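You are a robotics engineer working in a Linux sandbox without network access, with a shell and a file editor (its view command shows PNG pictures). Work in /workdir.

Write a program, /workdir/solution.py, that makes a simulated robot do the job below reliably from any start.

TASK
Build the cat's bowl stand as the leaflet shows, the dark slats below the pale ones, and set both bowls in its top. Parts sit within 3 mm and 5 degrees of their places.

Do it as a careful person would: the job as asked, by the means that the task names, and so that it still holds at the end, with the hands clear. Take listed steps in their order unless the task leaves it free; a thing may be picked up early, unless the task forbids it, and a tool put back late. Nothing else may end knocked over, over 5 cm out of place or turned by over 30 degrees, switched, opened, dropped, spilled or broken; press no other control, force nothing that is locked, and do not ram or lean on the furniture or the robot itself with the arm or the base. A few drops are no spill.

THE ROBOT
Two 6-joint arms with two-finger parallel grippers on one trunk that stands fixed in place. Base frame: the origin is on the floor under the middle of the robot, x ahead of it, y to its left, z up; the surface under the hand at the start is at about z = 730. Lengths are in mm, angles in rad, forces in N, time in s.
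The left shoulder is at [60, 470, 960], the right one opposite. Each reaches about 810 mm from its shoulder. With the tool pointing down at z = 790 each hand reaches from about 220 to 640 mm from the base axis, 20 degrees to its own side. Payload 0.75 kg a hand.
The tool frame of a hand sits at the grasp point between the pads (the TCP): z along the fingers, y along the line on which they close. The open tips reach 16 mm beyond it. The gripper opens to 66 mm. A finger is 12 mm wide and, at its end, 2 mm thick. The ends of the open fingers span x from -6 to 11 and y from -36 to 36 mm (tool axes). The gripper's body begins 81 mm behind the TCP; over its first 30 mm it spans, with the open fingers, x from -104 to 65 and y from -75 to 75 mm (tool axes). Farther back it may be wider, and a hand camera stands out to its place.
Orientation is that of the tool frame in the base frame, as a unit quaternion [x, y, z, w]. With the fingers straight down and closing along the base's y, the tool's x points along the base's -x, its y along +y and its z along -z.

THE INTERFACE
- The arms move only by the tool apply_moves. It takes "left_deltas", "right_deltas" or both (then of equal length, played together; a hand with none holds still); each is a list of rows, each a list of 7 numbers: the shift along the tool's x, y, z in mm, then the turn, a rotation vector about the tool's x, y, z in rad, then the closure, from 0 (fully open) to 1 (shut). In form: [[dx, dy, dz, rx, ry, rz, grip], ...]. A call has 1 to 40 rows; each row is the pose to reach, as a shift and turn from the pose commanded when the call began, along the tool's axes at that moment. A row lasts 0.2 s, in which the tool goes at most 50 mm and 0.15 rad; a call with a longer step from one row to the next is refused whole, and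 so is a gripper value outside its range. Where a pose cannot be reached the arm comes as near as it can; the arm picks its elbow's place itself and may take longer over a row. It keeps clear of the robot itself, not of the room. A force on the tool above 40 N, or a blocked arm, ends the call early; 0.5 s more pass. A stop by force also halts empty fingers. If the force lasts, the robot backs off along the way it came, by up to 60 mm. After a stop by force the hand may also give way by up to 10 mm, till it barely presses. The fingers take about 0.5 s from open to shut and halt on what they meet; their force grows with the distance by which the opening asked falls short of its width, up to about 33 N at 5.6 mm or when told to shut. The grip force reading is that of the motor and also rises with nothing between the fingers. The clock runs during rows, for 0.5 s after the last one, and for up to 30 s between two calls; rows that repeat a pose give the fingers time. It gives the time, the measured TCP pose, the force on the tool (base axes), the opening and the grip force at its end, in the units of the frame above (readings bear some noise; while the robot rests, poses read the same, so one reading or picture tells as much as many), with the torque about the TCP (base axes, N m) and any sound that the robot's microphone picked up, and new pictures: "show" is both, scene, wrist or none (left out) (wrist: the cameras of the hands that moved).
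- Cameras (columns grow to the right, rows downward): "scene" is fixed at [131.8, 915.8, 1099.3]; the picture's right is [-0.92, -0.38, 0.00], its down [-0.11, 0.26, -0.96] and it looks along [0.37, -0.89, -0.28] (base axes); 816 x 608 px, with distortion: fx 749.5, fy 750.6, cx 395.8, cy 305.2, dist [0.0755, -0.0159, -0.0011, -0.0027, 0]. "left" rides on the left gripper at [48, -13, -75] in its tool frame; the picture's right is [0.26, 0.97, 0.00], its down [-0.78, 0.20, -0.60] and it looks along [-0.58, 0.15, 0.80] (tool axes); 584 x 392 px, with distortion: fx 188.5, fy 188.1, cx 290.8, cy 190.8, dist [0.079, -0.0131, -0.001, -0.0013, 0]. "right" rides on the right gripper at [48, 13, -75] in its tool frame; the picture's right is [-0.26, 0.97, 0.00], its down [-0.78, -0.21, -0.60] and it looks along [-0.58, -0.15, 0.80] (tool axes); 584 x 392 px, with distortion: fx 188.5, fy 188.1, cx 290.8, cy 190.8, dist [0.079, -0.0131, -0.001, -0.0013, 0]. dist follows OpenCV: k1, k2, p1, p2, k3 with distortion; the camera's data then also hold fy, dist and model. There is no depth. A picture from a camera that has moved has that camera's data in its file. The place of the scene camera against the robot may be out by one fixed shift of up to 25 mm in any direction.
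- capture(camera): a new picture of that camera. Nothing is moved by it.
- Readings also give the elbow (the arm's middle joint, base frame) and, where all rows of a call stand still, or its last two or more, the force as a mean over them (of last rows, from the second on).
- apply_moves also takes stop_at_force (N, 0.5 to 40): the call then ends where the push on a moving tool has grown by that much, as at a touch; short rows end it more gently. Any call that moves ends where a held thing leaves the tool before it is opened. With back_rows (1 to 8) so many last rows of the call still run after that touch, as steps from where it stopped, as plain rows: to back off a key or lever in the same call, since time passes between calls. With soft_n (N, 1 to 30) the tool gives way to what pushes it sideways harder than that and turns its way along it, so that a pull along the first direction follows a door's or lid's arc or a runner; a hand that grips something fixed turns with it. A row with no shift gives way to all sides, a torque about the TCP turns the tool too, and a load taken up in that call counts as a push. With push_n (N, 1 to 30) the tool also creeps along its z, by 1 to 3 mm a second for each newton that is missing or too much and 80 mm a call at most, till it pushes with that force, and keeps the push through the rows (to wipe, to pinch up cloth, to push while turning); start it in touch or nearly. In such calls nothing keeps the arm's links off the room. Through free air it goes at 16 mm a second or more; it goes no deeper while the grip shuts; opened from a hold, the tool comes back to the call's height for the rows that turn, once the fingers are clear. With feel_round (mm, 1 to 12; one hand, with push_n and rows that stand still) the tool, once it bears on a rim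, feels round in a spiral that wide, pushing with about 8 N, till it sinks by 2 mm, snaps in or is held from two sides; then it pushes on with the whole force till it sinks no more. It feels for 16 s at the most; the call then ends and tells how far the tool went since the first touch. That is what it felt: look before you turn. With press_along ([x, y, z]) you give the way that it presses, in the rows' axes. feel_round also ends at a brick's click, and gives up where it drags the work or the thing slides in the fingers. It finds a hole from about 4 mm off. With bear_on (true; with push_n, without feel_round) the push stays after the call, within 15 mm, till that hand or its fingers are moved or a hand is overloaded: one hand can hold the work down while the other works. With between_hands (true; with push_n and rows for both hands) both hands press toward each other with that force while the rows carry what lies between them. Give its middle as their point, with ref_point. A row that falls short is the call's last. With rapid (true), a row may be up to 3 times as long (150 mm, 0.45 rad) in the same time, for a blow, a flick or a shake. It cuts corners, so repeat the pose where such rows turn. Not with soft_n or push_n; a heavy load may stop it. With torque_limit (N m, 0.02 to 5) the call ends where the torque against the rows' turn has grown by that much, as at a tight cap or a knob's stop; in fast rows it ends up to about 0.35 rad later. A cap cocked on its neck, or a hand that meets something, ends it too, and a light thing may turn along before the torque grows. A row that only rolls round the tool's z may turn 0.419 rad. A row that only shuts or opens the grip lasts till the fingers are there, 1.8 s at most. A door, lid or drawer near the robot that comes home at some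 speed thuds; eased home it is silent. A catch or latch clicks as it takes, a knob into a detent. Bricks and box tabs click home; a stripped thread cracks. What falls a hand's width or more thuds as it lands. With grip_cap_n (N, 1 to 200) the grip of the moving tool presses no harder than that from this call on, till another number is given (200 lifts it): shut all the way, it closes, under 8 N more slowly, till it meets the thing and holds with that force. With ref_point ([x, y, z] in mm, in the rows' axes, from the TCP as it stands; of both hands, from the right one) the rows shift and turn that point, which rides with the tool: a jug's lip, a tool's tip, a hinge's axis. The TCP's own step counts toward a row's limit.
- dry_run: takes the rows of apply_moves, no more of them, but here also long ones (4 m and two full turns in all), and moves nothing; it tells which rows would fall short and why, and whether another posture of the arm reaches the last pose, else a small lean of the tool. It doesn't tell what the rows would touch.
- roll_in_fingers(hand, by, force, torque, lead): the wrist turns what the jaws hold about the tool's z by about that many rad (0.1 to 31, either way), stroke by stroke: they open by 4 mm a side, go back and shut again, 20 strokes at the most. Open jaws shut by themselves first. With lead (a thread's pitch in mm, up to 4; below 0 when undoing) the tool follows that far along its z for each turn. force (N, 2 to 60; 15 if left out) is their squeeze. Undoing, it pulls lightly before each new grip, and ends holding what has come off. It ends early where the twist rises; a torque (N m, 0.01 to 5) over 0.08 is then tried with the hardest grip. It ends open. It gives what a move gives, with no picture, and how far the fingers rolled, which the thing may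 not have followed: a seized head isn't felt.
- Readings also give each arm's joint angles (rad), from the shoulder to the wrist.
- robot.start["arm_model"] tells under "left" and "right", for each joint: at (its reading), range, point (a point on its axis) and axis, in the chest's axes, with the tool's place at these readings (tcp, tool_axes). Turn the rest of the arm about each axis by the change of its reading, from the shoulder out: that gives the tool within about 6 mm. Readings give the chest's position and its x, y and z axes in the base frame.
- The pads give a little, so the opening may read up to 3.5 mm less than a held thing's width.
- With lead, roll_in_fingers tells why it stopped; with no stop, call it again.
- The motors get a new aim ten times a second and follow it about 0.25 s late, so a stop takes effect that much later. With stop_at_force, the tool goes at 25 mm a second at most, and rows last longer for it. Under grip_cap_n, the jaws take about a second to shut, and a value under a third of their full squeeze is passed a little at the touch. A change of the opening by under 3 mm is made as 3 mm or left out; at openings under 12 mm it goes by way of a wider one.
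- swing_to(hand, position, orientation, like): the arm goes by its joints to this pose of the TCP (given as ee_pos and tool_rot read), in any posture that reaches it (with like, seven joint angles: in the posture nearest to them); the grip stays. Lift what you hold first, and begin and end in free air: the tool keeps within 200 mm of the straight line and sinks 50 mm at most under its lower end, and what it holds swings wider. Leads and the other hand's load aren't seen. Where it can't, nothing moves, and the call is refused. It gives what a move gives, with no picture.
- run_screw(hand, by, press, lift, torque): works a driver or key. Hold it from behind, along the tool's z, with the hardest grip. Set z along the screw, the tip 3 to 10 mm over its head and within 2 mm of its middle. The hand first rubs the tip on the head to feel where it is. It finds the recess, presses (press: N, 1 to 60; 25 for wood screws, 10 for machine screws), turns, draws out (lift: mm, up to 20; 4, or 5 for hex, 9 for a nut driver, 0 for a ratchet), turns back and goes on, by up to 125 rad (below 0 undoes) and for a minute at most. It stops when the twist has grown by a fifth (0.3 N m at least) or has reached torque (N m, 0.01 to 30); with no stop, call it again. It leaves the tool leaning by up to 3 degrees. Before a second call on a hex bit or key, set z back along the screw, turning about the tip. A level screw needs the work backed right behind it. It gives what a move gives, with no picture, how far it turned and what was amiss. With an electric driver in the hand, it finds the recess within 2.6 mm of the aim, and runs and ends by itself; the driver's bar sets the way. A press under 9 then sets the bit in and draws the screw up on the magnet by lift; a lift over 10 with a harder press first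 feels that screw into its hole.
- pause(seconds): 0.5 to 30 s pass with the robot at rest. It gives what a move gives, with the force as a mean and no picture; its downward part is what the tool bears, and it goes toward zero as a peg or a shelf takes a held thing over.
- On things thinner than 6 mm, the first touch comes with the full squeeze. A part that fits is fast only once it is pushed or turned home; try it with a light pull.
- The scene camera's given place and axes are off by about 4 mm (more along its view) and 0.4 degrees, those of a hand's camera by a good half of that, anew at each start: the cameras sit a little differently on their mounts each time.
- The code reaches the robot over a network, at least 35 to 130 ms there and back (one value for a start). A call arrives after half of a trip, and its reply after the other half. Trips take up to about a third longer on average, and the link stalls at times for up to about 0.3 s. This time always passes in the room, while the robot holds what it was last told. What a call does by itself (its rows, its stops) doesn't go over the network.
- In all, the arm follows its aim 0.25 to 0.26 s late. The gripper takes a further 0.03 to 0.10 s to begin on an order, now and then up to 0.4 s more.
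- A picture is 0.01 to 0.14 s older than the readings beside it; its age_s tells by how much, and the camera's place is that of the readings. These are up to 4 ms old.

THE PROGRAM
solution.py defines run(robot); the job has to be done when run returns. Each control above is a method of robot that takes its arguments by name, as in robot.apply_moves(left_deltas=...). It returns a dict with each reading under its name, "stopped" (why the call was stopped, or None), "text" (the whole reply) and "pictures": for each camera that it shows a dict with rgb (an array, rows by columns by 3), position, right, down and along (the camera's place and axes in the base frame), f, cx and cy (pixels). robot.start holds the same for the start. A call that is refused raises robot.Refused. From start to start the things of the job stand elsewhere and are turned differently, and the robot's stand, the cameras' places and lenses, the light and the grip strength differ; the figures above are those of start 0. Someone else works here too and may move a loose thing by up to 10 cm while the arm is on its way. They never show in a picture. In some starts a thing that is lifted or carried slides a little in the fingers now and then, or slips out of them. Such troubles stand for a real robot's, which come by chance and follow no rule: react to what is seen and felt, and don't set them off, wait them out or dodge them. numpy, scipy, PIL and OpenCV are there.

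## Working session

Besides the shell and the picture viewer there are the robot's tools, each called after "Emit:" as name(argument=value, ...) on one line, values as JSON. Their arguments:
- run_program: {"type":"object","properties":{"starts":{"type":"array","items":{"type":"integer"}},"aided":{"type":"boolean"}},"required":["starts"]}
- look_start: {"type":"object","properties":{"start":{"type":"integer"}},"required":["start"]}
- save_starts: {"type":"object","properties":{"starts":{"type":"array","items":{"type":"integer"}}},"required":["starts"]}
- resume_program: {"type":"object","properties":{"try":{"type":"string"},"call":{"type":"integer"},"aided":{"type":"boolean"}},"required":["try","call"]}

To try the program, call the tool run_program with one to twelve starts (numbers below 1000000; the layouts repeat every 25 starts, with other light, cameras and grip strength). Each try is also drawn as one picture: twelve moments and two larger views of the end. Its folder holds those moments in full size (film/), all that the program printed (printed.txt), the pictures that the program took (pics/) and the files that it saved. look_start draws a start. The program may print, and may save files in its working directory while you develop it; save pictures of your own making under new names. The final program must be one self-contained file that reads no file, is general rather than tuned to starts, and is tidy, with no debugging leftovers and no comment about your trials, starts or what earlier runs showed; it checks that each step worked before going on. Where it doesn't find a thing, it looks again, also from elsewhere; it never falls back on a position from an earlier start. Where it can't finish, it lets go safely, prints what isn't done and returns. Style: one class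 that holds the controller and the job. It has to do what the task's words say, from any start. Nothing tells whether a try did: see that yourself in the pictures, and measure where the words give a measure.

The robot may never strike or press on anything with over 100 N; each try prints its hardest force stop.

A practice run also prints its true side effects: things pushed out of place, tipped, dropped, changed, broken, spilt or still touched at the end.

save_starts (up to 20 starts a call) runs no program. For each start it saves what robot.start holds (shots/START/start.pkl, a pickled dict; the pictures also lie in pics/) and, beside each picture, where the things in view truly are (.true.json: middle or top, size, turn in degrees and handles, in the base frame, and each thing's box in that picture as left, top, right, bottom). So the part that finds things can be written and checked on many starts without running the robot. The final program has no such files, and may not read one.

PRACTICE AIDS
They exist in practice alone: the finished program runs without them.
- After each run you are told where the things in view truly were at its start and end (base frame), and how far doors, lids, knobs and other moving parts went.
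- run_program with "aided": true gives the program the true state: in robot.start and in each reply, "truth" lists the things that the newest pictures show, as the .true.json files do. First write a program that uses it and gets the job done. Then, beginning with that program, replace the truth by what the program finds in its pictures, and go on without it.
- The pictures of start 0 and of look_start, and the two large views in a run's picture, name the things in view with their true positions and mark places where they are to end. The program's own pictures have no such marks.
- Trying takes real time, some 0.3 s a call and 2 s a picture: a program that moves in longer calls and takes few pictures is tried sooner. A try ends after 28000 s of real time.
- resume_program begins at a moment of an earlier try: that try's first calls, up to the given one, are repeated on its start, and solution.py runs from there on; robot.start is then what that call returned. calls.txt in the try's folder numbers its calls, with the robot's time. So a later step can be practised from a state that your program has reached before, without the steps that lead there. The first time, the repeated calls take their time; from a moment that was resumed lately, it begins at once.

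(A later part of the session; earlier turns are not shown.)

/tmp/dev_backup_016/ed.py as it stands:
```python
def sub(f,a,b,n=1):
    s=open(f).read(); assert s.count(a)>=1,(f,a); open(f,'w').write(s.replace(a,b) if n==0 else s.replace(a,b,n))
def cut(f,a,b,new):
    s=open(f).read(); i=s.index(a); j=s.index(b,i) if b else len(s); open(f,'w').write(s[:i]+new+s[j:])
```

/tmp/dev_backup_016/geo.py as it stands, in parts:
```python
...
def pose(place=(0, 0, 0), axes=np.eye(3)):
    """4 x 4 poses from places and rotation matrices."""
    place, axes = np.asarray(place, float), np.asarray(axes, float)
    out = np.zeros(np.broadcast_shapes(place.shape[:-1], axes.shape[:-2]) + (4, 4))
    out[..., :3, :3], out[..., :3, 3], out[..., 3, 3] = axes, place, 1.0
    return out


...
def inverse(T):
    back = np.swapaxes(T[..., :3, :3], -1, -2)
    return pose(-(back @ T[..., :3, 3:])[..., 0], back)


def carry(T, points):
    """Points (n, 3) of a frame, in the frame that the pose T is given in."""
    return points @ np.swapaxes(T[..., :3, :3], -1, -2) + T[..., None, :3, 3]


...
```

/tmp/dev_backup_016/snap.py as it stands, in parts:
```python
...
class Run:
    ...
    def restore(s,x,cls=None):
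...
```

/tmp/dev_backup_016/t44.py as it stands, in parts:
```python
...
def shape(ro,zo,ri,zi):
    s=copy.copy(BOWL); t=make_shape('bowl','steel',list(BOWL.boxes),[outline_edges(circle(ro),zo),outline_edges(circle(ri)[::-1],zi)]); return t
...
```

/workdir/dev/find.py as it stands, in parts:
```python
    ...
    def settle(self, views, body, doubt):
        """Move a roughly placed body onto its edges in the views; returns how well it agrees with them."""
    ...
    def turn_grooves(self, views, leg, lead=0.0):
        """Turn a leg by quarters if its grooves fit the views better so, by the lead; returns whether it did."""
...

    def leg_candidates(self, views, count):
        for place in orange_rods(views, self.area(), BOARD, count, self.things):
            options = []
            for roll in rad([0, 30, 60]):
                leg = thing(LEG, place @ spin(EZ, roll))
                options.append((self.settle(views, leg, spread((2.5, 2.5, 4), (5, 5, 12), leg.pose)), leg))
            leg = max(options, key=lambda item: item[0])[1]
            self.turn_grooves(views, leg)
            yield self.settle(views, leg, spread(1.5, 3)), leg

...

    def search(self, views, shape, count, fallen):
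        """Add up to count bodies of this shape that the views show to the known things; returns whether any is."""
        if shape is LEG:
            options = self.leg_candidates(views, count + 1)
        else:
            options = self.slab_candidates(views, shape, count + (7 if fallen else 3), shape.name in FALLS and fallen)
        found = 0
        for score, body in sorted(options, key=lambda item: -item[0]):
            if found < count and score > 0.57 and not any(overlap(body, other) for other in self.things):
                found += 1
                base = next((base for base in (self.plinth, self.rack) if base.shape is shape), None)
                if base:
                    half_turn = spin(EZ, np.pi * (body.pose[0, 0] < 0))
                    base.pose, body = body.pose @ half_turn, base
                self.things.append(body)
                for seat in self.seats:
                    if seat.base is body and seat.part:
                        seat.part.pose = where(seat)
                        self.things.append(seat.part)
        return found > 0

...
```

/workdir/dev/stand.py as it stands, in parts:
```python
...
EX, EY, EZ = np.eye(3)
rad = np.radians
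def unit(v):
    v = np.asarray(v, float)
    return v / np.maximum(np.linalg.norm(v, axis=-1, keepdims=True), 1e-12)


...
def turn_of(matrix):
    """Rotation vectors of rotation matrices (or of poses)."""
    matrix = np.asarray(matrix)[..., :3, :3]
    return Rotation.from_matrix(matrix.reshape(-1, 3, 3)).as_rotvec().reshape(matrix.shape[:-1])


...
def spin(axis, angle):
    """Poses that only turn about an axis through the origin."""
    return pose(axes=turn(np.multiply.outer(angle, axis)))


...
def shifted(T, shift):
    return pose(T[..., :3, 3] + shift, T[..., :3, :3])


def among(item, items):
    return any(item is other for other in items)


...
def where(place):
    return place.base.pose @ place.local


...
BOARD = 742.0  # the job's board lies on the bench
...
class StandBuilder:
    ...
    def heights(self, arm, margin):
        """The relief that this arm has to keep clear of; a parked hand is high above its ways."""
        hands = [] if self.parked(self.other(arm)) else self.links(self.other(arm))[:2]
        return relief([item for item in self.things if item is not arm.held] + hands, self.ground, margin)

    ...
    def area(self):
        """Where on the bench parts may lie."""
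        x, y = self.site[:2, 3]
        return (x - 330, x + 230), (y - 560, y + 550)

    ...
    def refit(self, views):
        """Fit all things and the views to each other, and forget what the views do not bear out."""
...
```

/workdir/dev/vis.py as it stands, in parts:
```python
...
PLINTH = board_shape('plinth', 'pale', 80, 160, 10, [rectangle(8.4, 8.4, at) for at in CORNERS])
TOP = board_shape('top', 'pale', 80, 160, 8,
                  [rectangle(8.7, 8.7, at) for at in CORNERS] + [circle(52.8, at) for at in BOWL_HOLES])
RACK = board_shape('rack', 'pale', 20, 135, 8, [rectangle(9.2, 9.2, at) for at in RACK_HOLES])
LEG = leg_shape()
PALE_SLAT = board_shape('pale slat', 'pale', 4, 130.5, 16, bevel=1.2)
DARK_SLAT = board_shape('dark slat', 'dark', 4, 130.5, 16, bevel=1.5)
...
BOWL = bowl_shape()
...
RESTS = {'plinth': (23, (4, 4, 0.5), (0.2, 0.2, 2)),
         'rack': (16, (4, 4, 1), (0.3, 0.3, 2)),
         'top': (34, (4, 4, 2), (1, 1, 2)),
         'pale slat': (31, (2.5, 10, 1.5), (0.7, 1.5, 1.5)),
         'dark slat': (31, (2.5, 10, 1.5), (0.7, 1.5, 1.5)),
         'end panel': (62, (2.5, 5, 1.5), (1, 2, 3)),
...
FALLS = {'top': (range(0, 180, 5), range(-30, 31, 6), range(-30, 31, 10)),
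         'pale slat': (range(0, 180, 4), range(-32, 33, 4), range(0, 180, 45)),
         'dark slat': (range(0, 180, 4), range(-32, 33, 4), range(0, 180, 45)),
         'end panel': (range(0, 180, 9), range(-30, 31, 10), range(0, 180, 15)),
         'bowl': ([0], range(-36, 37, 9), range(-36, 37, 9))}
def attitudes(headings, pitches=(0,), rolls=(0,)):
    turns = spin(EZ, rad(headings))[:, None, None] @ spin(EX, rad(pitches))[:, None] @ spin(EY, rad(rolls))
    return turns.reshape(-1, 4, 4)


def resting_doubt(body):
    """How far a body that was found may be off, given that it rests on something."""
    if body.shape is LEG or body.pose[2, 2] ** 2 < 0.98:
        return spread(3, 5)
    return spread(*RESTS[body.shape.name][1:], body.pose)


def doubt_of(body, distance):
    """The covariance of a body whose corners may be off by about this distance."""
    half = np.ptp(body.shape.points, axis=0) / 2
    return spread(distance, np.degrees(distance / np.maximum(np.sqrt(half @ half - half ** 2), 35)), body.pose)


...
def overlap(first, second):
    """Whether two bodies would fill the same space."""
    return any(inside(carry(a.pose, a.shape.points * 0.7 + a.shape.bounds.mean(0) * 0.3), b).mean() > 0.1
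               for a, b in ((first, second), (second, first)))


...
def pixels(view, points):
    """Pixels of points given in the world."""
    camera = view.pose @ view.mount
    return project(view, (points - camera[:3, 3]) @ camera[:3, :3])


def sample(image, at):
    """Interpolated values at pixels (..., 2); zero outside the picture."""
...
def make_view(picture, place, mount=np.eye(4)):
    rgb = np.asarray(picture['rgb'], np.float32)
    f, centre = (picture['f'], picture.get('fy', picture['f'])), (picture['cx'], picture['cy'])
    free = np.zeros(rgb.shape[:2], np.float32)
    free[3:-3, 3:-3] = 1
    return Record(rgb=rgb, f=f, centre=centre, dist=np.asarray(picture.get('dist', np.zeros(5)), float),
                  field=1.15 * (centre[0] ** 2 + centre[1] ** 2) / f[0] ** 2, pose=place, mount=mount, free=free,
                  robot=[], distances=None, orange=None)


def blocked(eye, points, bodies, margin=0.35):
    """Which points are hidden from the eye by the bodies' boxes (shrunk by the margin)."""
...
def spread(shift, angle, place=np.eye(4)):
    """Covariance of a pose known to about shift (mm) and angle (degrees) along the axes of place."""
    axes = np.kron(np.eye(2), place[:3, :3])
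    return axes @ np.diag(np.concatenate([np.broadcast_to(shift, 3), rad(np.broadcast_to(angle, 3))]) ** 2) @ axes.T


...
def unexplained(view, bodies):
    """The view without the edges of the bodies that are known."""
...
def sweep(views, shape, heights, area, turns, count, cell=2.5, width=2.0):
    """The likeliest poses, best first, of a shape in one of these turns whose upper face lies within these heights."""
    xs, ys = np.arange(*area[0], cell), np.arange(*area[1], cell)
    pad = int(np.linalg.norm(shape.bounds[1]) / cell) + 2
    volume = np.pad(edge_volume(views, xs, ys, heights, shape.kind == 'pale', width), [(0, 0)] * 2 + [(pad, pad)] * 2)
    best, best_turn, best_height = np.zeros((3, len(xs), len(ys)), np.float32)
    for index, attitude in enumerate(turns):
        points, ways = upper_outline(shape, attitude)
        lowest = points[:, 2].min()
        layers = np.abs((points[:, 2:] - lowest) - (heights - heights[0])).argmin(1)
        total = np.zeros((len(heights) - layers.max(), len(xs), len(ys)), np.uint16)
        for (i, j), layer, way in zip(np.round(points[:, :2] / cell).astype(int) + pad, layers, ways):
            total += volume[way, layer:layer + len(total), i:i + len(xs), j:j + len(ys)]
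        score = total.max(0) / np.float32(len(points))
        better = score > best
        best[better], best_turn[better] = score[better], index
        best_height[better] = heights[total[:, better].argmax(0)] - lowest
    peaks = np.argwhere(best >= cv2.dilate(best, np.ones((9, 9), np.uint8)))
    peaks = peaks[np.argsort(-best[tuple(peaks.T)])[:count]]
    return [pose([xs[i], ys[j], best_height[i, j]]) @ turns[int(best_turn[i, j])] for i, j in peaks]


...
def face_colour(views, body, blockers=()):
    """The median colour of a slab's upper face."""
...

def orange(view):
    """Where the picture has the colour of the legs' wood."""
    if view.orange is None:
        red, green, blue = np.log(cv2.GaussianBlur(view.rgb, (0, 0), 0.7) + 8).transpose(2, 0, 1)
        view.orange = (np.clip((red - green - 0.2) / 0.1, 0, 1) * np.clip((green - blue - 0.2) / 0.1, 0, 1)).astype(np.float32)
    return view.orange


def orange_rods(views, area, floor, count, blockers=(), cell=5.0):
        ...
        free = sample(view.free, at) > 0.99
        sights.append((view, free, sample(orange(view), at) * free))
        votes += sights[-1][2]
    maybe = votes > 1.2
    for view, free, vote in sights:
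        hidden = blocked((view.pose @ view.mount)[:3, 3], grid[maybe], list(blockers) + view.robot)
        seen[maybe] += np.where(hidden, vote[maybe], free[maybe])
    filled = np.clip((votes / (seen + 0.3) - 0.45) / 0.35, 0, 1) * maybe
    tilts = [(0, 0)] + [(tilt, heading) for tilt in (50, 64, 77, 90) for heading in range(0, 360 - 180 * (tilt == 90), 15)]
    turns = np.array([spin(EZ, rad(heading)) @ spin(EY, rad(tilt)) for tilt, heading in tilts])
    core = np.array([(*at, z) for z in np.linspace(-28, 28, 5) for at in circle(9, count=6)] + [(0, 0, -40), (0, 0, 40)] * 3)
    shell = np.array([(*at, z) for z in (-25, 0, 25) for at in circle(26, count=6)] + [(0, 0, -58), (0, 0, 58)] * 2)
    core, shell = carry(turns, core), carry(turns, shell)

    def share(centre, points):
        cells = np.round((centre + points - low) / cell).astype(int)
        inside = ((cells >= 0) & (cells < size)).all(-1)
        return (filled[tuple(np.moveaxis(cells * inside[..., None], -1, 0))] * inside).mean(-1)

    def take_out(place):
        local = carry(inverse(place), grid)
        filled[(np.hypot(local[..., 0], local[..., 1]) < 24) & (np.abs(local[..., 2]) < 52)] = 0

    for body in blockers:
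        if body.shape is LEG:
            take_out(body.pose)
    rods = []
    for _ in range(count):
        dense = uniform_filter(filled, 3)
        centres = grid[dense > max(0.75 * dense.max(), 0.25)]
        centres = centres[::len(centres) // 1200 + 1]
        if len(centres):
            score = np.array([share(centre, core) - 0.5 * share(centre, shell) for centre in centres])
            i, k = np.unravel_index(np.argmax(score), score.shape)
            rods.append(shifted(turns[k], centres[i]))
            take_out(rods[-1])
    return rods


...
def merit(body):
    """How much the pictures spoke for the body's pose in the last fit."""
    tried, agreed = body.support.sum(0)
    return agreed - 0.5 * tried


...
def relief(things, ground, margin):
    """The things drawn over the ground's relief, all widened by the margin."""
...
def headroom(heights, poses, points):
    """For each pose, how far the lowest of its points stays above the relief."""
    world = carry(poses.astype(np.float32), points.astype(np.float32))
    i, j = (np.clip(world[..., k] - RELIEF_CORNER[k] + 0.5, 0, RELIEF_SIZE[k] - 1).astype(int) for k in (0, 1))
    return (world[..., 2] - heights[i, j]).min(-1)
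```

```bash
cd /workdir/dev && cat head.txt ed.py build.py && python - <<'E'
from ed import *
cut('vis.py','def orange(view):','    tilts = [(0, 0)]','''def tinted(view, kind):
    """Where the picture has the colour of the legs' orange wood, or of the slats' dark wood."""
    red, green, blue = np.log(cv2.GaussianBlur(view.rgb, (0, 0), 0.7) + 8).transpose(2, 0, 1)
    tests = (red - green - 0.2, green - blue - 0.2) if kind == 'orange' else \\
        (red - green - 0.08, 0.35 - green + blue, 4.95 - green)
    return np.prod(np.clip(np.array(tests) / 0.1, 0, 1), 0).astype(np.float32)


def carve(views, kind, area, floor, blockers, cell):
    """A grid of points, and how well the views agree that something unknown of this kind's colour fills each."""
    low = np.array([area[0][0], area[1][0], floor + 1])
    size = (np.array([area[0][1], area[1][1], floor + 125]) - low) // cell
    grid = (np.stack(np.indices(size.astype(int)), -1) * cell + low).astype(np.float32)
    votes, seen = np.zeros((2,) + grid.shape[:3], np.float32)
    sights = []
    for view in views:
        at = np.array([pixels(view, layer) for layer in grid], np.float32)
        free = sample(view.free, at) > 0.99
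        sights.append((view, free, sample(tinted(view, kind), at) * free))
        votes += sights[-1][2]
    maybe = votes > 1.2
    maybe[maybe] = headroom(relief(blockers, 0, 0), pose(), grid[maybe][:, None]) > 0
    for body in blockers:
        maybe[maybe] = ~inside(grid[maybe], body, 8 * (body.shape.kind == kind))
    for view, free, vote in sights:
        hidden = blocked((view.pose @ view.mount)[:3, 3], grid[maybe], list(blockers) + view.robot)
        seen[maybe] += np.where(hidden, vote[maybe], free[maybe])
    return grid, np.clip((votes / (seen + 0.3) - 0.45) / 0.35, 0, 1) * maybe


def dark_bars(views, area, floor, count, blockers):
    """Poses, with y along the bar, of the largest things that the views agree to be of dark wood."""
    grid, filled = carve(views, 'dark', area, floor, blockers, 4.0)
    blobs, _ = label(maximum_filter(filled > 0.5, 3))
    blobs = blobs * (filled > 0.5)
    sizes, bars = np.bincount(blobs.ravel())[1:], []
    for k in np.argsort(-sizes)[:min(count, np.sum(sizes > 60))]:
        points = grid[blobs == k + 1]
        along, across, _ = np.linalg.svd(points - points.mean(0), full_matrices=False)[2]
        ends = np.percentile((points - points.mean(0)) @ along, (1, 99))
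        bars.append(pose(points.mean(0) + ends.mean() * along, np.column_stack([np.cross(along, across), along, across])))
        print('   blob',sizes[k],np.ptp(ends).round())
    return bars


def orange_rods(views, area, floor, count, blockers, cell=5.0):
    """Poses, with z along the rod, where the views agree on something orange of a leg's size."""
    grid, filled = carve(views, 'orange', area, floor, blockers, cell)
''')
sub('vis.py','''        cells = np.round((centre + points - low) / cell).astype(int)
        inside = ((cells >= 0) & (cells < size)).all(-1)
        return (filled[tuple(np.moveaxis(cells * inside[..., None], -1, 0))] * inside).mean(-1)

    def take_out(place):
        local = carry(inverse(place), grid)
        filled[(np.hypot(local[..., 0], local[..., 1]) < 24) & (np.abs(local[..., 2]) < 52)] = 0

    for body in blockers:
        if body.shape is LEG:
            take_out(body.pose)
    rods = []''','''        cells = np.round((centre + points - grid[0, 0, 0]) / cell).astype(int)
        within = ((cells >= 0) & (cells < filled.shape)).all(-1)
        return (filled[tuple(np.moveaxis(cells * within[..., None], -1, 0))] * within).mean(-1)

    rods = []''')
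sub('vis.py','''            take_out(rods[-1])
''','''            local = carry(inverse(rods[-1]), grid)
            filled[(np.hypot(local[..., 0], local[..., 1]) < 24) & (np.abs(local[..., 2]) < 52)] = 0
''')
sub('vis.py',"distances=None, orange=None)","distances=None)")
E
grep -n "uniform_filter" head.txt vis.py geo.py; sed -n '/def tinted/,/tilts = /p' vis.py | tail -8
```

```text
"""Builds the cat's bowl stand with two arms."""
from contextlib import suppress
from itertools import product
from types import SimpleNamespace as Record

import cv2
import numpy as np
from scipy.linalg import block_diag
from scipy.ndimage import uniform_filter
from scipy.spatial import cKDTree
from scipy.spatial.transform import Rotation
def sub(f,a,b,n=1):
    s=open(f).read(); assert s.count(a)>=1,(f,a); open(f,'w').write(s.replace(a,b) if n==0 else s.replace(a,b,n))
def cut(f,a,b,new):
    s=open(f).read(); i=s.index(a); j=s.index(b,i) if b else len(s); open(f,'w').write(s[:i]+new+s[j:])
"""python build.py [final | dev [MAIN]]: joins the pieces into dev/stand.py and writes solution.py"""
import sys,os,re
D='/workdir/dev/'
def text(n):
    s=open(D+n).read()
    return re.sub(r'^(from \S+ import .*|import \S+( as \S+)?)\n','',s,flags=re.M).strip('\n')+'\n'
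HEAD=open(D+'head.txt').read()
body=HEAD+'\n'+text('geo.py')+'\n\n'+text('vis.py')+'\n\n'+''.join(text(n)+'\n\n' for n in ('plan.py',) if os.path.exists(D+n))+text('job.py')+''.join('\n'+text(n) for n in ('see.py','find.py','work.py') if os.path.exists(D+n))
open(D+'stand.py','w').write(body)
mode=sys.argv[1] if len(sys.argv)>1 else ''
if mode=='final':
    open('/workdir/solution.py','w').write(body+'\n\ndef run(robot):\n    StandBuilder(robot).build()\n')
elif mode=='dev':
    open('/workdir/solution.py','w').write(body+'\n\n'+open(D+'rig.py').read()+'\n'+open(D+'tracer.py').read()+(open(D+sys.argv[3]).read() if len(sys.argv)>3 else '')+'\ndef run(robot):\n    dev_run(robot,%r)\n'%(sys.argv[2] if len(sys.argv)>2 else 'build'))
head.txt:9:from scipy.ndimage import uniform_filter
vis.py:634:        dense = uniform_filter(filled, 3)
        print('   blob',sizes[k],np.ptp(ends).round())
    return bars


def orange_rods(views, area, floor, count, blockers, cell=5.0):
    """Poses, with z along the rod, where the views agree on something orange of a leg's size."""
    grid, filled = carve(views, 'orange', area, floor, blockers, cell)
    tilts = [(0, 0)] + [(tilt, heading) for tilt in (50, 64, 77, 90) for heading in range(0, 360 - 180 * (tilt == 90), 15)]
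```

```bash
cd /workdir/dev && python - <<'E'
from ed import *
sub('head.txt','import uniform_filter','import label, maximum_filter, uniform_filter')
cut('find.py','    def leg_candidates(','    def search(','''    def best_roll(self, views, shape, place, axis, rolls, doubt):
        """A body in the one of these rolls about its long axis, in degrees, that settles best on the views."""
        options = [thing(shape, place @ spin(axis, rad(roll))) for roll in rolls]
        return max(options, key=lambda body: self.settle(views, body, spread(*doubt, body.pose)))

    def leg_candidates(self, views, count):
        for place in orange_rods(views, self.area(), BOARD, count, self.things):
            leg = self.best_roll(views, LEG, place, EZ, (0, 30, 60), ((2.5, 2.5, 4), (5, 5, 12)))
            self.turn_grooves(views, leg)
            yield self.settle(views, leg, spread(1.5, 3)), leg

    def slab_places(self, views, shape, fallen):
        """Likely poses, best first: as the part is laid out, or in any attitude within the area where it has fallen."""
        if not fallen:
            headings = [0] if shape is BOWL else np.arange(0, 180, 290 / shape.bounds[1, 1])
            return sweep(views, shape, np.array([BOARD + RESTS[shape.name][0]]), self.area(), attitudes(headings), 60)
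        if shape is DARK_SLAT:
            return dark_bars(views, self.area(), BOARD - 4, self.things)
        return sweep((unexplained(view, self.things) for view in views), shape, BOARD + np.arange(-4, 140, 5), fallen,
                     attitudes(*FALLS[shape.name]), 90, 3.0 + np.ptp(fallen[1]) / 1000, 2.5)

    def slab_candidates(self, views, shape, count, fallen):
        """Up to count bodies that may be a slab or bowl of this shape, with their scores."""
        tried, floor = [], self.ground - 12

        def possible(body, lift):
            lifted = thing(shape, shifted(body.pose, lift * EZ))
            return headroom(floor, lifted.pose, shape.points) > 0 and \\
                not any(overlap(lifted, other) for other in self.things) and not any(overlap(body, other) for other in tried)

        for body in (thing(shape, place) for place in self.slab_places(views, shape, fallen)):
            if len(tried) < count and possible(body, 10):
                if fallen and among(shape, (DARK_SLAT, PALE_SLAT)):
                    body = self.best_roll(views, shape, body.pose, EY, range(0, 180, 30), ((3, 12, 3), (1.5, 10, 1.5)))
                elif fallen:
                    self.settle(views, body, doubt_of(body, 7))
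                score = self.settle(views, body, resting_doubt(body))
                red, green, _ = face_colour(views, body, self.things)
                dark = green < 135 and red > 1.1 * green
                yield score * possible(body, 4) * (among(shape, (PLINTH, TOP, BOWL)) or dark == (shape is DARK_SLAT)), body
                tried.append(body)

''')
sub('vis.py','def dark_bars(views, area, floor, count, blockers):','def dark_bars(views, area, floor, blockers):')
sub('vis.py','np.argsort(-sizes)[:min(count, np.sum(sizes > 60))]','np.argsort(-sizes)[:np.sum(sizes > 100)]')
sub('vis.py',"""         'dark slat': (range(0, 180, 4), range(-32, 33, 4), range(0, 180, 45)),
""","")
sub('find.py',"count + (7 if fallen else 3), shape.name in FALLS and fallen)","count + (7 if fallen else 3), not among(shape, (PLINTH, RACK)) and fallen)")
sub('vis.py',"""        layers = np.abs((points[:, 2:] - lowest) - (heights - heights[0])).argmin(1)
        total""","""        layers = np.abs((points[:, 2:] - lowest) - (heights - heights[0])).argmin(1)
        sunk = min(np.searchsorted(heights - heights[0], lowest - carry(attitude, shape.points)[:, 2].min() - 10),
                   len(heights) - layers.max() - 1)
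        layers += sunk
        total""")
sub('vis.py',"heights[total[:, better].argmax(0)] - lowest","heights[total[:, better].argmax(0) + sunk] - lowest")
E
python build.py; export OMP_NUM_THREADS=1 OPENBLAS_NUM_THREADS=1; (python t46.py 017_start55 dark > ../v/o1.txt 2>&1; python t46.py 017_start68 panel >> ../v/o1.txt 2>&1) & (python t46.py 017_start53 dark; python t46.py 017_start60 dark 399 445 489 533 )> ../v/o2.txt 2>&1; wait; cat ../v/o1.txt ../v/o2.txt | cut -c1-200
```

```text
   blob 5107 252.0
   blob 3242 129.0
   blob 274 69.0
   blob 259 96.0
   blob 151 55.0
   blob 131 72.0
#292 21 8s *0.85/495(d0 t65) 0.00/163(d356 t55)
   blob 7024 414.0
   blob 2273 112.0
   blob 1491 204.0
   blob 217 73.0
   blob 207 75.0
   blob 125 85.0
#391 20 11s 0.00/317(d333 t10) 0.60/213(d205 t87)
   blob 9372 418.0
   blob 3083 131.0
   blob 2856 148.0
   blob 2567 204.0
   blob 595 79.0
   blob 296 104.0
   blob 181 91.0
   blob 122 60.0
#431 19 10s 0.00/105(d723 t59) 0.00/433(d200 t5)
   blob 6331 396.0
   blob 3322 124.0
   blob 529 208.0
   blob 232 68.0
   blob 154 52.0
   blob 137 69.0
   blob 106 81.0
#477 22 10s 0.00/312(d331 t31) 0.00/199(d209 t80)
   blob 5047 408.0
   blob 1001 116.0
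   blob 720 187.0
   blob 457 80.0
   blob 314 68.0
#523 22 10s 0.00/260(d330 t11) 0.50/379(d206 t35)
   blob 7713 411.0
   blob 2561 131.0
   blob 1515 212.0
   blob 582 60.0
   blob 514 84.0
   blob 411 89.0
   blob 117 82.0
#567 21 9s 0.00/366(d210 t3)
   blob 8921 413.0
   blob 5105 169.0
   blob 906 212.0
   blob 213 69.0
   blob 141 88.0
   blob 110 57.0
#611 21 8s 0.00/327(d210 t13)
   blob 7665 414.0
   blob 1339 188.0
   blob 1186 136.0
   blob 401 80.0
   blob 396 78.0
   blob 144 81.0
#657 22 11s 0.70/368(d206 t89) 0.00/320(d329 t88)
   blob 7520 411.0
   blob 3024 134.0
   blob 1393 208.0
   blob 521 92.0
   blob 468 75.0
   blob 128 42.0
   blob 101 78.0
#703 22 9s 0.00/390(d210 t6)
#388 21 6s *0.91/234(d2 t89) 0.36/85(d89 t29) 0.36/216(d152 t70) 0.39/179(d107 t29) 0.44/72(d104 t15) 0.00/204(d90 t10) 0.00/112(d112 t7) 0.26/113(d152 t12)
#485 20 7s *0.89/259(d1 t89) 0.35/342(d197 t34) 0.00/272(d89 t82) 0.00/284(d169 t52) 0.00/218(d93 t9) 0.21/335(d127 t83) 0.32/248(d98 t68) 0.18/306(d119 t84)
#531 22 7s *0.93/348(d1 t89) 0.30/322(d101 t86) 0.31/269(d95 t72) 0.00/261(d104 t70) 0.00/133(d58 t55) 0.49/221(d198 t33) 0.00/206(d130 t78) 0.34/238(d163 t31)
#575 21 6s *0.92/304(d1 t89) 0.38/234(d201 t36) 0.39/248(d94 t86) 0.23/280(d131 t17) 0.27/260(d95 t64) 0.00/227(d183 t53) 0.27/288(d154 t48) 0.26/253(d116 t52)
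#621 22 7s *0.90/274(d1 t89) 0.34/235(d86 t80) 0.36/314(d105 t50) 0.00/191(d84 t16) 0.22/286(d99 t53) 0.00/238(d82 t7) 0.30/152(d145 t18) 0.26/217(d53 t43)
   blob 5993 143.0
   blob 2940 252.0
   blob 778 88.0
   blob 500 136.0
   blob 450 74.0
   blob 393 116.0
   blob 380 54.0
   blob 108 79.0
#343 21 9s *0.84/402(d1 t41)
   blob 5410 150.0
   blob 3706 304.0
   blob 3066 252.0
   blob 1598 211.0
   blob 573 70.0
   blob 550 61.0
   blob 265 100.0
   blob 192 86.0
#441 22 17s 0.00/129(d588 t64) 0.00/129(d266 t51) *0.74/570(d0 t41) 0.52/253(d231 t84)
   blob 7320 239.0
   blob 6273 247.0
   blob 6206 308.0
   blob 2777 208.0
   blob 2701 125.0
   blob 891 83.0
   blob 358 91.0
   blob 222 59.0
   blob 117 49.0
#485 21 18s *0.70/407(d0 t62) 0.00/63(d268 t85) 0.69/433(d223 t81) 0.00/116(d556 t71)
   blob 6495 128.0
   blob 2997 284.0
   blob 2803 256.0
   blob 832 212.0
   blob 477 83.0
   blob 390 59.0
   blob 292 83.0
#531 22 11s 0.00/215(d602 t62) 0.00/111(d272 t81) *0.90/289(d1 t41) 0.00/156(d227 t81)
   blob 5512 146.0
   blob 2898 252.0
   blob 2144 300.0
   blob 1047 88.0
   blob 897 196.0
   blob 573 69.0
   blob 291 75.0
#577 22 14s 0.00/171(d593 t70) *0.81/432(d1 t41) 0.00/204(d271 t61) 0.00/371(d234 t80)
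   blob 6578 156.0
   blob 5113 248.0
   blob 4280 296.0
   blob 2005 220.0
   blob 863 85.0
   blob 818 79.0
   blob 567 59.0
   blob 338 95.0
   blob 297 107.0
   blob 132 61.0
#621 21 15s *0.85/303(d1 t42) 0.00/129(d267 t77) 0.00/363(d229 t0) 0.00/70(d555 t71)
   blob 9350 236.0
   blob 5853 280.0
   blob 3210 252.0
   blob 1360 216.0
   blob 482 95.0
   blob 410 58.0
#667 22 11s 0.81/83(d269 t84) *0.90/352(d0 t41) 0.00/200(d233 t77)
   blob 5874 168.0
   blob 4068 304.0
   blob 3674 248.0
   blob 1483 197.0
   blob 1059 91.0
   blob 582 63.0
   blob 396 114.0
   blob 307 78.0
   blob 183 90.0
   blob 148 73.0
   blob 110 56.0
#713 22 15s 0.00/169(d561 t79) 0.00/128(d268 t56) *0.72/557(d1 t42) 0.00/416(d235 t38)
   blob 6398 143.0
   blob 4193 296.0
   blob 3898 252.0
   blob 1733 220.0
   blob 944 86.0
   blob 650 70.0
   blob 282 53.0
   blob 135 102.0
   blob 130 56.0
   blob 105 66.0
#759 22 13s 0.00/83(d265 t75) *0.70/220(d9 t42) 0.57/343(d220 t86)
   blob 4804 256.0
   blob 4799 133.0
   blob 3960 276.0
   blob 1511 216.0
   blob 390 91.0
   blob 276 84.0
   blob 192 48.0
   blob 124 81.0
   blob 104 43.0
#399 20 10s 0.00/408(d20 t3) 0.00/120(d310 t63) 0.00/392(d302 t2) 0.00/175(d686 t53)
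   blob 4389 256.0
   blob 3496 304.0
   blob 2672 117.0
   blob 1637 208.0
   blob 469 68.0
   blob 444 71.0
   blob 122 70.0
#445 22 14s *0.72/354(d8 t69) 0.00/105(d306 t86) 0.00/280(d235 t26) 0.68/280(d303 t80)
   blob 5800 308.0
   blob 5507 261.0
   blob 3071 156.0
   blob 2970 159.0
   blob 2725 208.0
   blob 491 80.0
   blob 305 69.0
   blob 247 56.0
   blob 136 66.0
   blob 112 71.0
#489 21 14s 0.00/63(d310 t88) *0.69/220(d1 t84) 0.53/83(d816 t69) 0.67/419(d299 t80)
   blob 5432 252.0
   blob 5252 124.0
   blob 3866 280.0
   blob 1602 212.0
   blob 397 67.0
   blob 236 69.0
   blob 226 51.0
#533 21 10s *0.73/295(d1 t86) 0.00/231(d221 t27) 0.00/74(d311 t56) 0.64/222(d292 t80)
```

```bash
cd /workdir/dev && cat > t50.py <<'E'
"""colour statistics of dark slats' faces, and of false blobs"""
from snap import *
import stand
for name in sys.argv[1:]:
    r=Run(name); x=[x for x in r.snaps if x['kind']=='look'][0]; x0=[x for x in r.snaps if x['kind']=='search'][0]
    b,_,_=r.restore(x); b2,views,_=r.restore(x0); b2.things=b.things; b2.plinth,b2.rack=b.plinth,b.rack; b2.refit(views)
    def cols(body,faces):
        out=[]
        g=np.stack(np.meshgrid(*[np.linspace(-.7,.7,7)]*3),-1).reshape(-1,3)
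        for ax,sg in faces:
            l=g.copy(); l[:,ax]=sg; l=np.unique(l,axis=0); P=carry(body.pose,l*body.shape.bounds[1]); n=body.pose[:3,ax]*sg
            for v in views:
                eye=(v.pose@v.mount)[:3,3]; at=pixels(v,P); ok=(sample(v.free,at)>.99)&(unit(eye-P)@n>.4)&~blocked(eye,P,[o for o in b2.things if o is not body]+v.robot)
                out.append(sample(cv2.GaussianBlur(v.rgb,(0,0),.7),at)[ok])
        c=np.log(np.vstack(out)+8); f=np.column_stack([c[:,0]-c[:,1],c[:,1]-c[:,2],c[:,1]])
        return ' '.join('%.2f..%.2f..%.2f'%tuple(np.percentile(f[:,k],(10,50,90))) for k in range(3))
    print(name)
    for o in [o for o in b2.things if o.shape is DARK_SLAT][:1]: print('  dark side',cols(o,[(0,1),(0,-1)]),' top',cols(o,[(2,1)]))
    print('  plinth side',cols(b2.plinth,[(0,1),(0,-1),(1,1),(1,-1)]))
    for o in [o for o in b2.things if o.shape is TOP]: print('  top side',cols(o,[(0,1),(0,-1),(1,1),(1,-1)]))
E
export OMP_NUM_THREADS=1 OPENBLAS_NUM_THREADS=1; python t50.py 017_start50 017_start51 017_start53 017_start55 016_start42 016_start43 > ../v/o1.txt 2>&1 & python t50.py 017_start60 017_start64 017_start67 017_start68 016_start46 016_start48 > ../v/o2.txt 2>&1; wait; cat ../v/o1.txt ../v/o2.txt
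```

```text
017_start50
  dark side 0.14..0.24..0.30 0.12..0.16..0.27 3.40..4.10..4.69  top 0.16..0.20..0.23 0.09..0.12..0.15 4.34..4.49..4.63
  plinth side 0.12..0.14..0.20 0.20..0.23..0.28 4.26..4.61..4.84
  top side 0.10..0.11..0.13 0.18..0.20..0.24 4.86..4.98..5.09
017_start51
  dark side 0.11..0.20..0.26 0.12..0.16..0.22 3.44..3.61..4.38  top 0.16..0.20..0.22 0.10..0.12..0.15 4.41..4.56..4.68
  plinth side 0.11..0.14..0.18 0.19..0.22..0.28 4.37..4.64..4.82
  top side 0.10..0.12..0.14 0.18..0.21..0.25 4.89..4.98..5.08
017_start53
  dark side 0.14..0.21..0.24 0.09..0.14..0.20 3.57..3.92..4.60  top 0.14..0.18..0.22 0.08..0.10..0.13 4.36..4.54..4.70
  plinth side 0.10..0.12..0.16 0.18..0.21..0.25 4.32..4.53..4.80
  top side 0.10..0.12..0.16 0.17..0.20..0.26 4.76..4.95..5.10
017_start55
  dark side 0.13..0.24..0.27 0.15..0.20..0.26 3.60..4.05..4.63  top 0.16..0.20..0.23 0.12..0.14..0.18 4.55..4.67..4.79
  plinth side 0.12..0.15..0.17 0.22..0.25..0.29 4.51..4.67..4.91
  top side 0.11..0.13..0.18 0.20..0.23..0.30 4.48..5.05..5.19
016_start42
  dark side 0.13..0.23..0.32 0.11..0.15..0.28 3.53..4.08..4.68  top 0.15..0.19..0.23 0.08..0.11..0.15 4.42..4.55..4.66
  plinth side 0.10..0.12..0.17 0.18..0.21..0.25 4.39..4.58..4.85
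  top side 0.09..0.10..0.12 0.18..0.20..0.23 4.86..4.99..5.12
016_start43
  dark side 0.16..0.23..0.28 0.10..0.14..0.21 3.61..3.92..4.51  top 0.14..0.19..0.22 0.09..0.11..0.14 4.37..4.59..4.77
  plinth side 0.11..0.14..0.18 0.19..0.22..0.28 4.41..4.60..4.82
  top side 0.10..0.12..0.14 0.18..0.21..0.25 4.97..5.05..5.13
017_start60
  dark side 0.14..0.22..0.26 0.09..0.15..0.21 3.59..4.06..4.66  top 0.15..0.19..0.22 0.10..0.12..0.15 4.40..4.56..4.70
  plinth side 0.11..0.13..0.17 0.19..0.23..0.26 4.40..4.61..4.83
  top side 0.10..0.13..0.19 0.19..0.22..0.29 4.55..4.94..5.10
017_start64
  dark side 0.13..0.20..0.25 0.09..0.13..0.18 3.57..4.07..4.69  top 0.14..0.18..0.21 0.07..0.09..0.13 4.44..4.57..4.69
  plinth side 0.10..0.13..0.15 0.18..0.21..0.24 4.40..4.61..4.85
  top side 0.10..0.11..0.14 0.17..0.20..0.24 4.87..4.99..5.11
017_start67
  dark side 0.17..0.27..0.36 0.13..0.18..0.31 3.47..4.10..4.69  top 0.16..0.20..0.25 0.10..0.12..0.17 4.43..4.55..4.67
  plinth side 0.13..0.16..0.19 0.19..0.22..0.27 4.39..4.57..4.84
  top side 0.11..0.12..0.15 0.19..0.21..0.25 4.94..5.04..5.16
017_start68
  dark side 0.17..0.24..0.29 0.10..0.14..0.23 3.57..4.00..4.64  top 0.15..0.20..0.23 0.09..0.11..0.14 4.34..4.53..4.76
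  plinth side 0.13..0.15..0.18 0.18..0.21..0.27 4.36..4.60..4.87
  top side 0.10..0.12..0.15 0.18..0.21..0.26 4.88..5.00..5.14
016_start46
  dark side 0.14..0.22..0.26 0.11..0.16..0.23 3.53..3.94..4.54  top 0.15..0.20..0.23 0.11..0.13..0.16 4.35..4.48..4.62
  plinth side 0.11..0.13..0.17 0.19..0.22..0.27 4.37..4.54..4.79
  top side 0.11..0.12..0.15 0.19..0.22..0.27 4.79..4.96..5.06
016_start48
  dark side 0.15..0.24..0.27 0.12..0.16..0.21 3.48..4.10..4.66  top 0.17..0.21..0.24 0.11..0.14..0.18 4.35..4.50..4.63
  plinth side 0.12..0.15..0.19 0.19..0.23..0.28 4.31..4.60..4.90
  top side 0.12..0.14..0.16 0.20..0.23..0.27 4.73..4.90..5.09
```

```bash
cd /workdir/dev && python - <<'E'
from ed import *
sub('vis.py','(red - green - 0.08, 0.35 - green + blue, 4.95 - green)','(2 * (red - green - 0.09), 2 * (red - 2 * green + blue + 0.04), 0.5 - red + green)')
sub('vis.py',"        print('   blob',sizes[k],np.ptp(ends).round())","        print(' b%d/%d'%(sizes[k],np.ptp(ends)),end='')")
E
python build.py; export OMP_NUM_THREADS=1 OPENBLAS_NUM_THREADS=1; (python t46.py 017_start55 dark > ../v/o1.txt 2>&1; python t46.py 017_start60 dark 399 445 489 533 >> ../v/o1.txt 2>&1) & (python t46.py 017_start53 dark;  python t46.py 017_start60 dark 579 623 669 715 )> ../v/o2.txt 2>&1; wait; cat ../v/o1.txt ../v/o2.txt | cut -c1-200
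```

```text
 b3898/255#292 21 5s *0.85/489(d1 t65)
 b6650/414 b1641/227#391 20 5s 0.56/227(d213 t83)
 b9477/417 b4199/131 b2727/222#431 19 5s 0.38/75(d729 t79) 0.67/309(d198 t75)
 b5535/397 b580/227 b333/94#477 22 6s 0.00/181(d205 t81)
 b4770/408 b744/216#523 22 5s 0.53/359(d211 t37)
 b7495/411 b1425/227 b726/61 b256/81#567 21 5s 0.00/368(d210 t2)
 b8427/401 b704/227#611 21 6s 0.00/299(d205 t0)
 b7504/413 b1344/224#657 22 6s 0.71/366(d212 t89)
 b7466/411 b1528/226 b282/57#703 22 5s 0.46/416(d194 t4)
 b4483/256 b4118/276 b1244/228#399 20 6s *0.65/429(d1 t88) 0.00/112(d312 t62) 0.00/375(d293 t2)
 b4183/256 b3783/307 b1905/231 b197/84 b130/56#445 22 8s *0.64/193(d2 t89) 0.00/102(d307 t80) 0.67/259(d294 t81)
 b6332/319 b5083/264 b4028/127 b2593/220 b112/69#489 21 9s 0.00/64(d312 t79) *0.63/143(d1 t83) 0.00/73(d825 t79) 0.64/424(d290 t81)
 b5100/252 b4010/277 b1486/228 b181/65#533 21 7s *0.70/292(d2 t85) 0.00/67(d312 t55) 0.63/222(d292 t78)
 b2913/251 b184/71 b113/81 b106/73#343 21 7s *0.84/402(d1 t41) 0.00/183(d240 t56)
 b4062/308 b3130/247 b1946/235 b714/140 b106/120#441 22 10s 0.00/103(d264 t86) *0.74/570(d0 t41) 0.60/282(d230 t80) 0.00/159(d639 t54)
 b6745/316 b6460/240 b3434/124 b2744/224 b277/130 b127/72 b125/51#485 21 10s 0.00/63(d267 t84) *0.63/377(d8 t45) 0.00/111(d558 t38) 0.63/414(d219 t84) 0.00/193(d553 t79)
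 b3343/288 b2712/248 b755/227#531 22 8s 0.00/24(d252 t32) *0.90/289(d1 t41) 0.00/212(d228 t79)
 b3149/248 b2544/308 b1097/236 b255/113 b125/71#577 22 8s *0.81/432(d1 t41) 0.00/205(d267 t57) 0.00/427(d235 t5)
 b6743/299 b5392/246 b695/58 b584/95 b191/63 b169/71 b168/105#621 21 7s *0.65/254(d7 t88) 0.00/87(d546 t67) 0.00/144(d639 t27)
 b6237/288 b3290/247 b1144/232 b136/72#667 22 8s 0.00/76(d265 t86) *0.89/350(d0 t41) 0.00/282(d239 t0)
 b5966/307 b3781/247 b316/86 b242/82 b174/121#713 22 8s 0.00/185(d260 t47) *0.72/387(d1 t46) 0.00/171(d577 t58)
 b4734/303 b4411/248 b1896/235 b275/65 b237/71 b178/68 b162/110#759 22 9s 0.00/82(d264 t76) 0.68/198(d14 t78) 0.58/342(d220 t87) 0.00/319(d569 t47)
 b4096/259 b2188/299 b1161/231#579 22 8s *0.74/326(d8 t65) 0.00/166(d301 t80) 0.35/342(d302 t51)
 b4671/260 b4418/296 b1925/235 b643/61 b489/100 b192/102 b107/49#623 21 9s *0.72/289(d11 t69) 0.96/138(d306 t50) 0.00/367(d293 t0) 0.00/81(d844 t68) 0.00/104(d823 t69)
 b5833/280 b5198/256 b975/232#669 22 9s 0.00/74(d313 t52) *0.60/352(d3 t74) 0.00/288(d295 t0)
 b4484/260 b4037/303 b1377/231 b170/75 b155/63#715 22 9s *0.73/350(d10 t73) 0.00/127(d309 t76) 0.00/399(d304 t40)
```

```bash
cd /workdir/dev && python - <<'E'
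from ed import *
cut('vis.py','    votes, seen = np.zeros((2,) + grid.shape[:3], np.float32)','def dark_bars','''    sights = []
    for view in views:
        at = np.array([pixels(view, layer) for layer in grid], np.float32)
        free = sample(view.free, at) > 0.99
        sights.append((view, free, sample(tinted(view, kind), at) * free))
    maybe = sum(vote for _, _, vote in sights) > 1.2
    maybe[maybe] = headroom(relief(blockers, 0, 0), pose(), grid[maybe][:, None]) > 0
    alike = [body for body in blockers if body.shape.kind == kind]
    for body in alike:
        maybe[maybe] = ~inside(grid[maybe], body, 6)
    votes, seen = np.zeros((2,) + maybe.shape, np.float32)
    for view, free, vote in sights:
        eye = (view.pose @ view.mount)[:3, 3]
        telling = ~blocked(eye, grid[maybe], alike, -2)
        votes[maybe] += telling * vote[maybe]
        seen[maybe] += telling * np.where(blocked(eye, grid[maybe], list(blockers) + view.robot), vote[maybe], free[maybe])
    return grid, np.clip((votes / (seen + 0.3) - 0.45) / 0.35, 0, 1) * (votes > 1.2)


''')
E
python build.py; export OMP_NUM_THREADS=1 OPENBLAS_NUM_THREADS=1; (python t46.py 017_start55 dark > ../v/o1.txt 2>&1; python t46.py 017_start60 dark 399 445 489 533 >> ../v/o1.txt 2>&1) & (python t46.py 017_start53 dark;  python t46.py 017_start60 dark 579 623 669 715 )> ../v/o2.txt 2>&1; wait; cat ../v/o1.txt ../v/o2.txt | cut -c1-200
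```

```text
 b3898/255#292 21 6s *0.85/489(d1 t65)
 b3159/255 b1835/262#391 20 7s *0.84/325(d0 t65) 0.59/246(d198 t83)
 b7021/351 b4199/131 b196/72#431 19 7s 0.25/418(d157 t82) 0.38/75(d729 t79)
 b3383/252 b671/227 b333/94#477 22 9s *0.80/477(d1 t65) 0.00/352(d202 t3)
 b3201/255 b916/257#523 22 6s *0.80/386(d1 t65)
 b3421/256 b1620/265 b726/61 b256/81 b113/68#567 21 7s *0.83/359(d1 t66) 0.00/345(d201 t2)
 b3513/255 b725/227#611 21 9s *0.83/497(d1 t65) 0.60/235(d206 t76)
 b3734/259 b1527/265#657 22 9s *0.86/391(d1 t66) 0.71/365(d198 t89)
 b3324/256 b1580/228 b282/57 b117/67#703 22 8s *0.62/247(d7 t87) 0.50/421(d201 t1)
 b4483/256 b1507/254#399 20 7s *0.65/429(d1 t88) 0.00/357(d299 t2)
 b4183/256 b2131/228 b149/64 b144/81 b130/56#445 22 9s *0.64/193(d2 t89) 0.00/285(d295 t19)
 b5083/264 b4028/127 b2818/220 b294/79 b112/69#489 21 10s *0.63/143(d1 t83) 0.00/73(d825 t79) 0.67/416(d290 t81)
 b5100/252 b1777/260 b181/65#533 21 9s *0.70/292(d2 t85) 0.59/232(d301 t83)
 b2913/251 b113/81 b106/73#343 21 7s *0.84/402(d1 t41)
 b3130/247 b2351/239 b667/140 b185/101 b148/62 b106/120#441 22 11s *0.74/570(d0 t41) 0.57/263(d230 t80) 0.00/159(d639 t54)
 b6460/240 b3468/279 b3434/124 b341/96 b277/130 b127/72#485 21 11s *0.63/377(d8 t45) 0.00/426(d227 t7) 0.00/111(d558 t38) 0.00/193(d553 t79)
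 b2712/248 b1109/235 b101/69#531 22 8s *0.90/289(d1 t41) 0.60/209(d222 t75)
 b3149/248 b1439/240 b255/113 b144/97 b125/71#577 22 9s *0.81/432(d1 t41) 0.00/292(d234 t49)
 b5392/246 b2832/273 b695/58 b584/95 b169/71 b168/105 b150/65 b137/60#621 21 10s *0.65/254(d7 t88) 0.65/316(d231 t8) 0.00/87(d546 t67) 0.00/144(d639 t27)
 b3290/247 b1558/236 b195/106 b136/72 b104/58#667 22 9s *0.89/350(d0 t41) 0.00/337(d234 t12)
 b3781/247 b1993/270 b350/103 b316/86 b214/83 b174/121#713 22 11s *0.72/387(d1 t46) 0.00/394(d237 t38) 0.00/171(d577 t58)
 b4411/248 b2287/239 b417/106 b275/65 b206/70 b178/68 b162/110 b124/62#759 22 10s 0.68/198(d14 t78) 0.58/343(d218 t86) 0.00/319(d569 t47)
 b4096/259 b1325/231#579 22 9s *0.74/326(d8 t65) 0.53/301(d294 t54)
 b4671/260 b2278/266 b643/61 b489/100 b192/102#623 21 10s *0.72/289(d11 t69) 0.00/359(d302 t1) 0.00/81(d844 t68) 0.00/104(d823 t69)
 b5198/256 b1188/231 b126/62#669 22 9s *0.60/352(d3 t74) 0.00/284(d295 t0)
 b4484/260 b1588/231 b174/57 b170/75 b126/64#715 22 9s *0.73/350(d10 t73) 0.00/387(d292 t89)
```

```bash
cd /workdir/dev && python - <<'E'
from ed import *
cut('vis.py','def dark_bars','def orange_rods','''def dark_bars(views, area, floor, blockers):
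    """Poses, with y along the bar, of the largest things of a slat's length that the views agree to be of dark wood."""
    grid, filled = carve(views, 'dark', area, floor, blockers, 4.0)
    blobs = label(maximum_filter(filled > 0.5, 3))[0] * (filled > 0.5)
    sizes, bars = np.bincount(blobs.ravel(), minlength=2)[1:], []
    for k in np.argsort(-sizes)[:np.sum(sizes > max(300, 0.3 * sizes.max()))]:
        points = grid[blobs == k + 1]
        along, across, _ = np.linalg.svd(points - points.mean(0), full_matrices=False)[2]
        ends = np.percentile((points - points.mean(0)) @ along, (1, 99))
        if 200 < np.ptp(ends) < 290:
            bars.append(pose(points.mean(0) + ends.mean() * along, np.column_stack([np.cross(along, across), along, across])))
    return bars[:1]


''')
E
cat > t51.py <<'E'
"""t51.py RUN_startS n...: scores over the rolls of the dark bar"""
from snap import *
r=Run(sys.argv[1]); want=[int(a) for a in sys.argv[2:]]
for x in r.snaps:
    if x['kind']!='search' or x['n'] not in want: continue
    b,views,_=r.restore(x); b.refit(views)
    T={tuple(t['centre']):t for v in views for t in v.truth}; pl=next(t for t in T.values() if 'plinth' in t['name'])
    R=spin(EZ,turn_of(b.plinth.pose)[2]-rad((pl['yaw']+180)%180-90))[:3,:3]
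    c,t=[(b.plinth.pose[:3,3]+R@(np.array(t['centre'])-pl['centre']-[0,0,1.5]),t) for t in T.values() if 'dark' in t['name'] and t['tilt']>3][0]
    for p in dark_bars(views,b.area(),BOARD-4,b.things):
        o='#%d truth t%d blob d%s t%d:'%(x['n'],t['tilt'],(p[:3,3]-c).round(),np.degrees(np.arccos(abs(p[2,2]))))
        for roll in range(0,180,30):
            y=thing(DARK_SLAT,p@spin(EY,rad(roll))); s=b.settle(views,y,spread((3,12,3),(1.5,10,1.5),y.pose))
            o+=' [d%d t%d %.2f %d]'%(np.linalg.norm(y.pose[:3,3]-c),np.degrees(np.arccos(abs(y.pose[2,2]))),s,merit(y))
        print(o,flush=True)
E
python build.py; export OMP_NUM_THREADS=1 OPENBLAS_NUM_THREADS=1; (python t51.py 017_start55 292 703 > ../v/o1.txt 2>&1; python t51.py 017_start60 399 445 489 533 579 623 669 715 >> ../v/o1.txt 2>&1) & (python t51.py 017_start53 343 441 485 621 713 759 )> ../v/o2.txt 2>&1; wait; cat ../v/o1.txt ../v/o2.txt | cut -c1-200
```

```text
#292 truth t115 blob d[ 3. -2.  5.] t25: [d5 t73 0.58 31] [d0 t65 0.85 177] [d0 t65 0.85 181] [d8 t83 0.60 31] [d5 t57 0.43 -30] [d9 t26 0.49 -4]
#703 truth t115 blob d[ 3. -0.  0.] t27: [d0 t58 0.66 62] [d5 t73 0.68 51] [d5 t84 0.61 28] [d6 t84 0.68 48] [d6 t75 0.57 23] [d8 t50 0.44 -21]
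#399 truth t90 blob d[4. 1. 0.] t2: [d20 t21 0.41 -28] [d5 t75 0.57 24] [d0 t88 0.64 65] [d2 t87 0.63 61] [d1 t86 0.62 50] [d1 t81 0.62 37]
#445 truth t90 blob d[ 4.  0. -2.] t13: [d2 t74 0.68 59] [d5 t49 0.28 -60] [d6 t69 0.69 65] [d5 t72 0.69 59] [d2 t88 0.77 36] [d2 t87 0.67 50]
#489 truth t90 blob d[4. 0. 1.] t34: [d5 t81 0.56 22] [d28 t41 0.34 -46] [d5 t52 0.45 -15] [d5 t70 0.59 32] [d1 t84 0.69 44] [d1 t82 0.70 52]
#533 truth t90 blob d[2. 0. 2.] t13: [d15 t31 0.19 -96] [d8 t74 0.66 64] [d2 t76 0.70 80] [d2 t86 0.69 56] [d2 t78 0.74 86] [d7 t54 0.46 -7]
#579 truth t90 blob d[ 2.  0. -2.] t29: [d13 t46 0.42 -36] [d20 t0 0.71 114] [d7 t64 0.65 53] [d8 t66 0.71 75] [d2 t88 0.66 43] [d2 t87 0.65 45]
#623 truth t90 blob d[ 2. -0.  0.] t23: [d2 t80 0.66 52] [d8 t56 0.65 48] [d10 t69 0.68 57] [d8 t70 0.64 42] [d7 t86 0.65 49] [d1 t86 0.66 39]
#669 truth t90 blob d[4. 0. 2.] t8: [d17 t29 0.51 6] [d2 t77 0.73 82] [d2 t78 0.74 85] [d1 t85 0.64 45] [d1 t86 0.65 46] [d4 t61 0.43 -15]
#715 truth t90 blob d[ 3.  1. -1.] t30: [d2 t71 0.59 42] [d4 t60 0.38 -42] [d10 t72 0.68 69] [d10 t76 0.70 79] [d2 t89 0.62 26] [d1 t88 0.55 16]
#343 truth t138 blob d[ 2. -1. -0.] t15: [d0 t43 0.74 98] [d0 t40 0.82 129] [d6 t68 0.44 -7] [d12 t83 0.49 0] [d1 t59 0.51 6] [d0 t41 0.84 140]
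#441 truth t138 blob d[2. 0. 2.] t7: [d0 t40 0.75 145] [d0 t42 0.72 106] [d1 t60 0.60 40] [d3 t75 0.73 76] [d19 t84 0.51 4] [d7 t32 0.62 69]
#485 truth t138 blob d[-11.   2.  23.] t26: [d14 t37 0.60 55] [d22 t83 0.52 10] [d16 t67 0.56 29] [d15 t53 0.61 52] [d13 t49 0.54 18] [d15 t40 0.63 70]
#621 truth t138 blob d[-4.  1. 16.] t16: [d20 t26 0.44 -13] [d10 t82 0.67 47] [d8 t84 0.71 57] [d10 t87 0.63 35] [d8 t60 0.59 28] [d9 t42 0.69 63]
#713 truth t138 blob d[-0.  0.  6.] t4: [d1 t36 0.74 142] [d1 t47 0.64 55] [d1 t65 0.63 65] [d2 t77 0.70 99] [d7 t87 0.69 79] [d27 t32 0.45 -26]
#759 truth t138 blob d[-4.  1. 19.] t17: [d22 t29 0.53 8] [d18 t33 0.57 17] [d12 t55 0.58 17] [d11 t85 0.56 13] [d14 t77 0.60 24] [d16 t24 0.44 -11]
```

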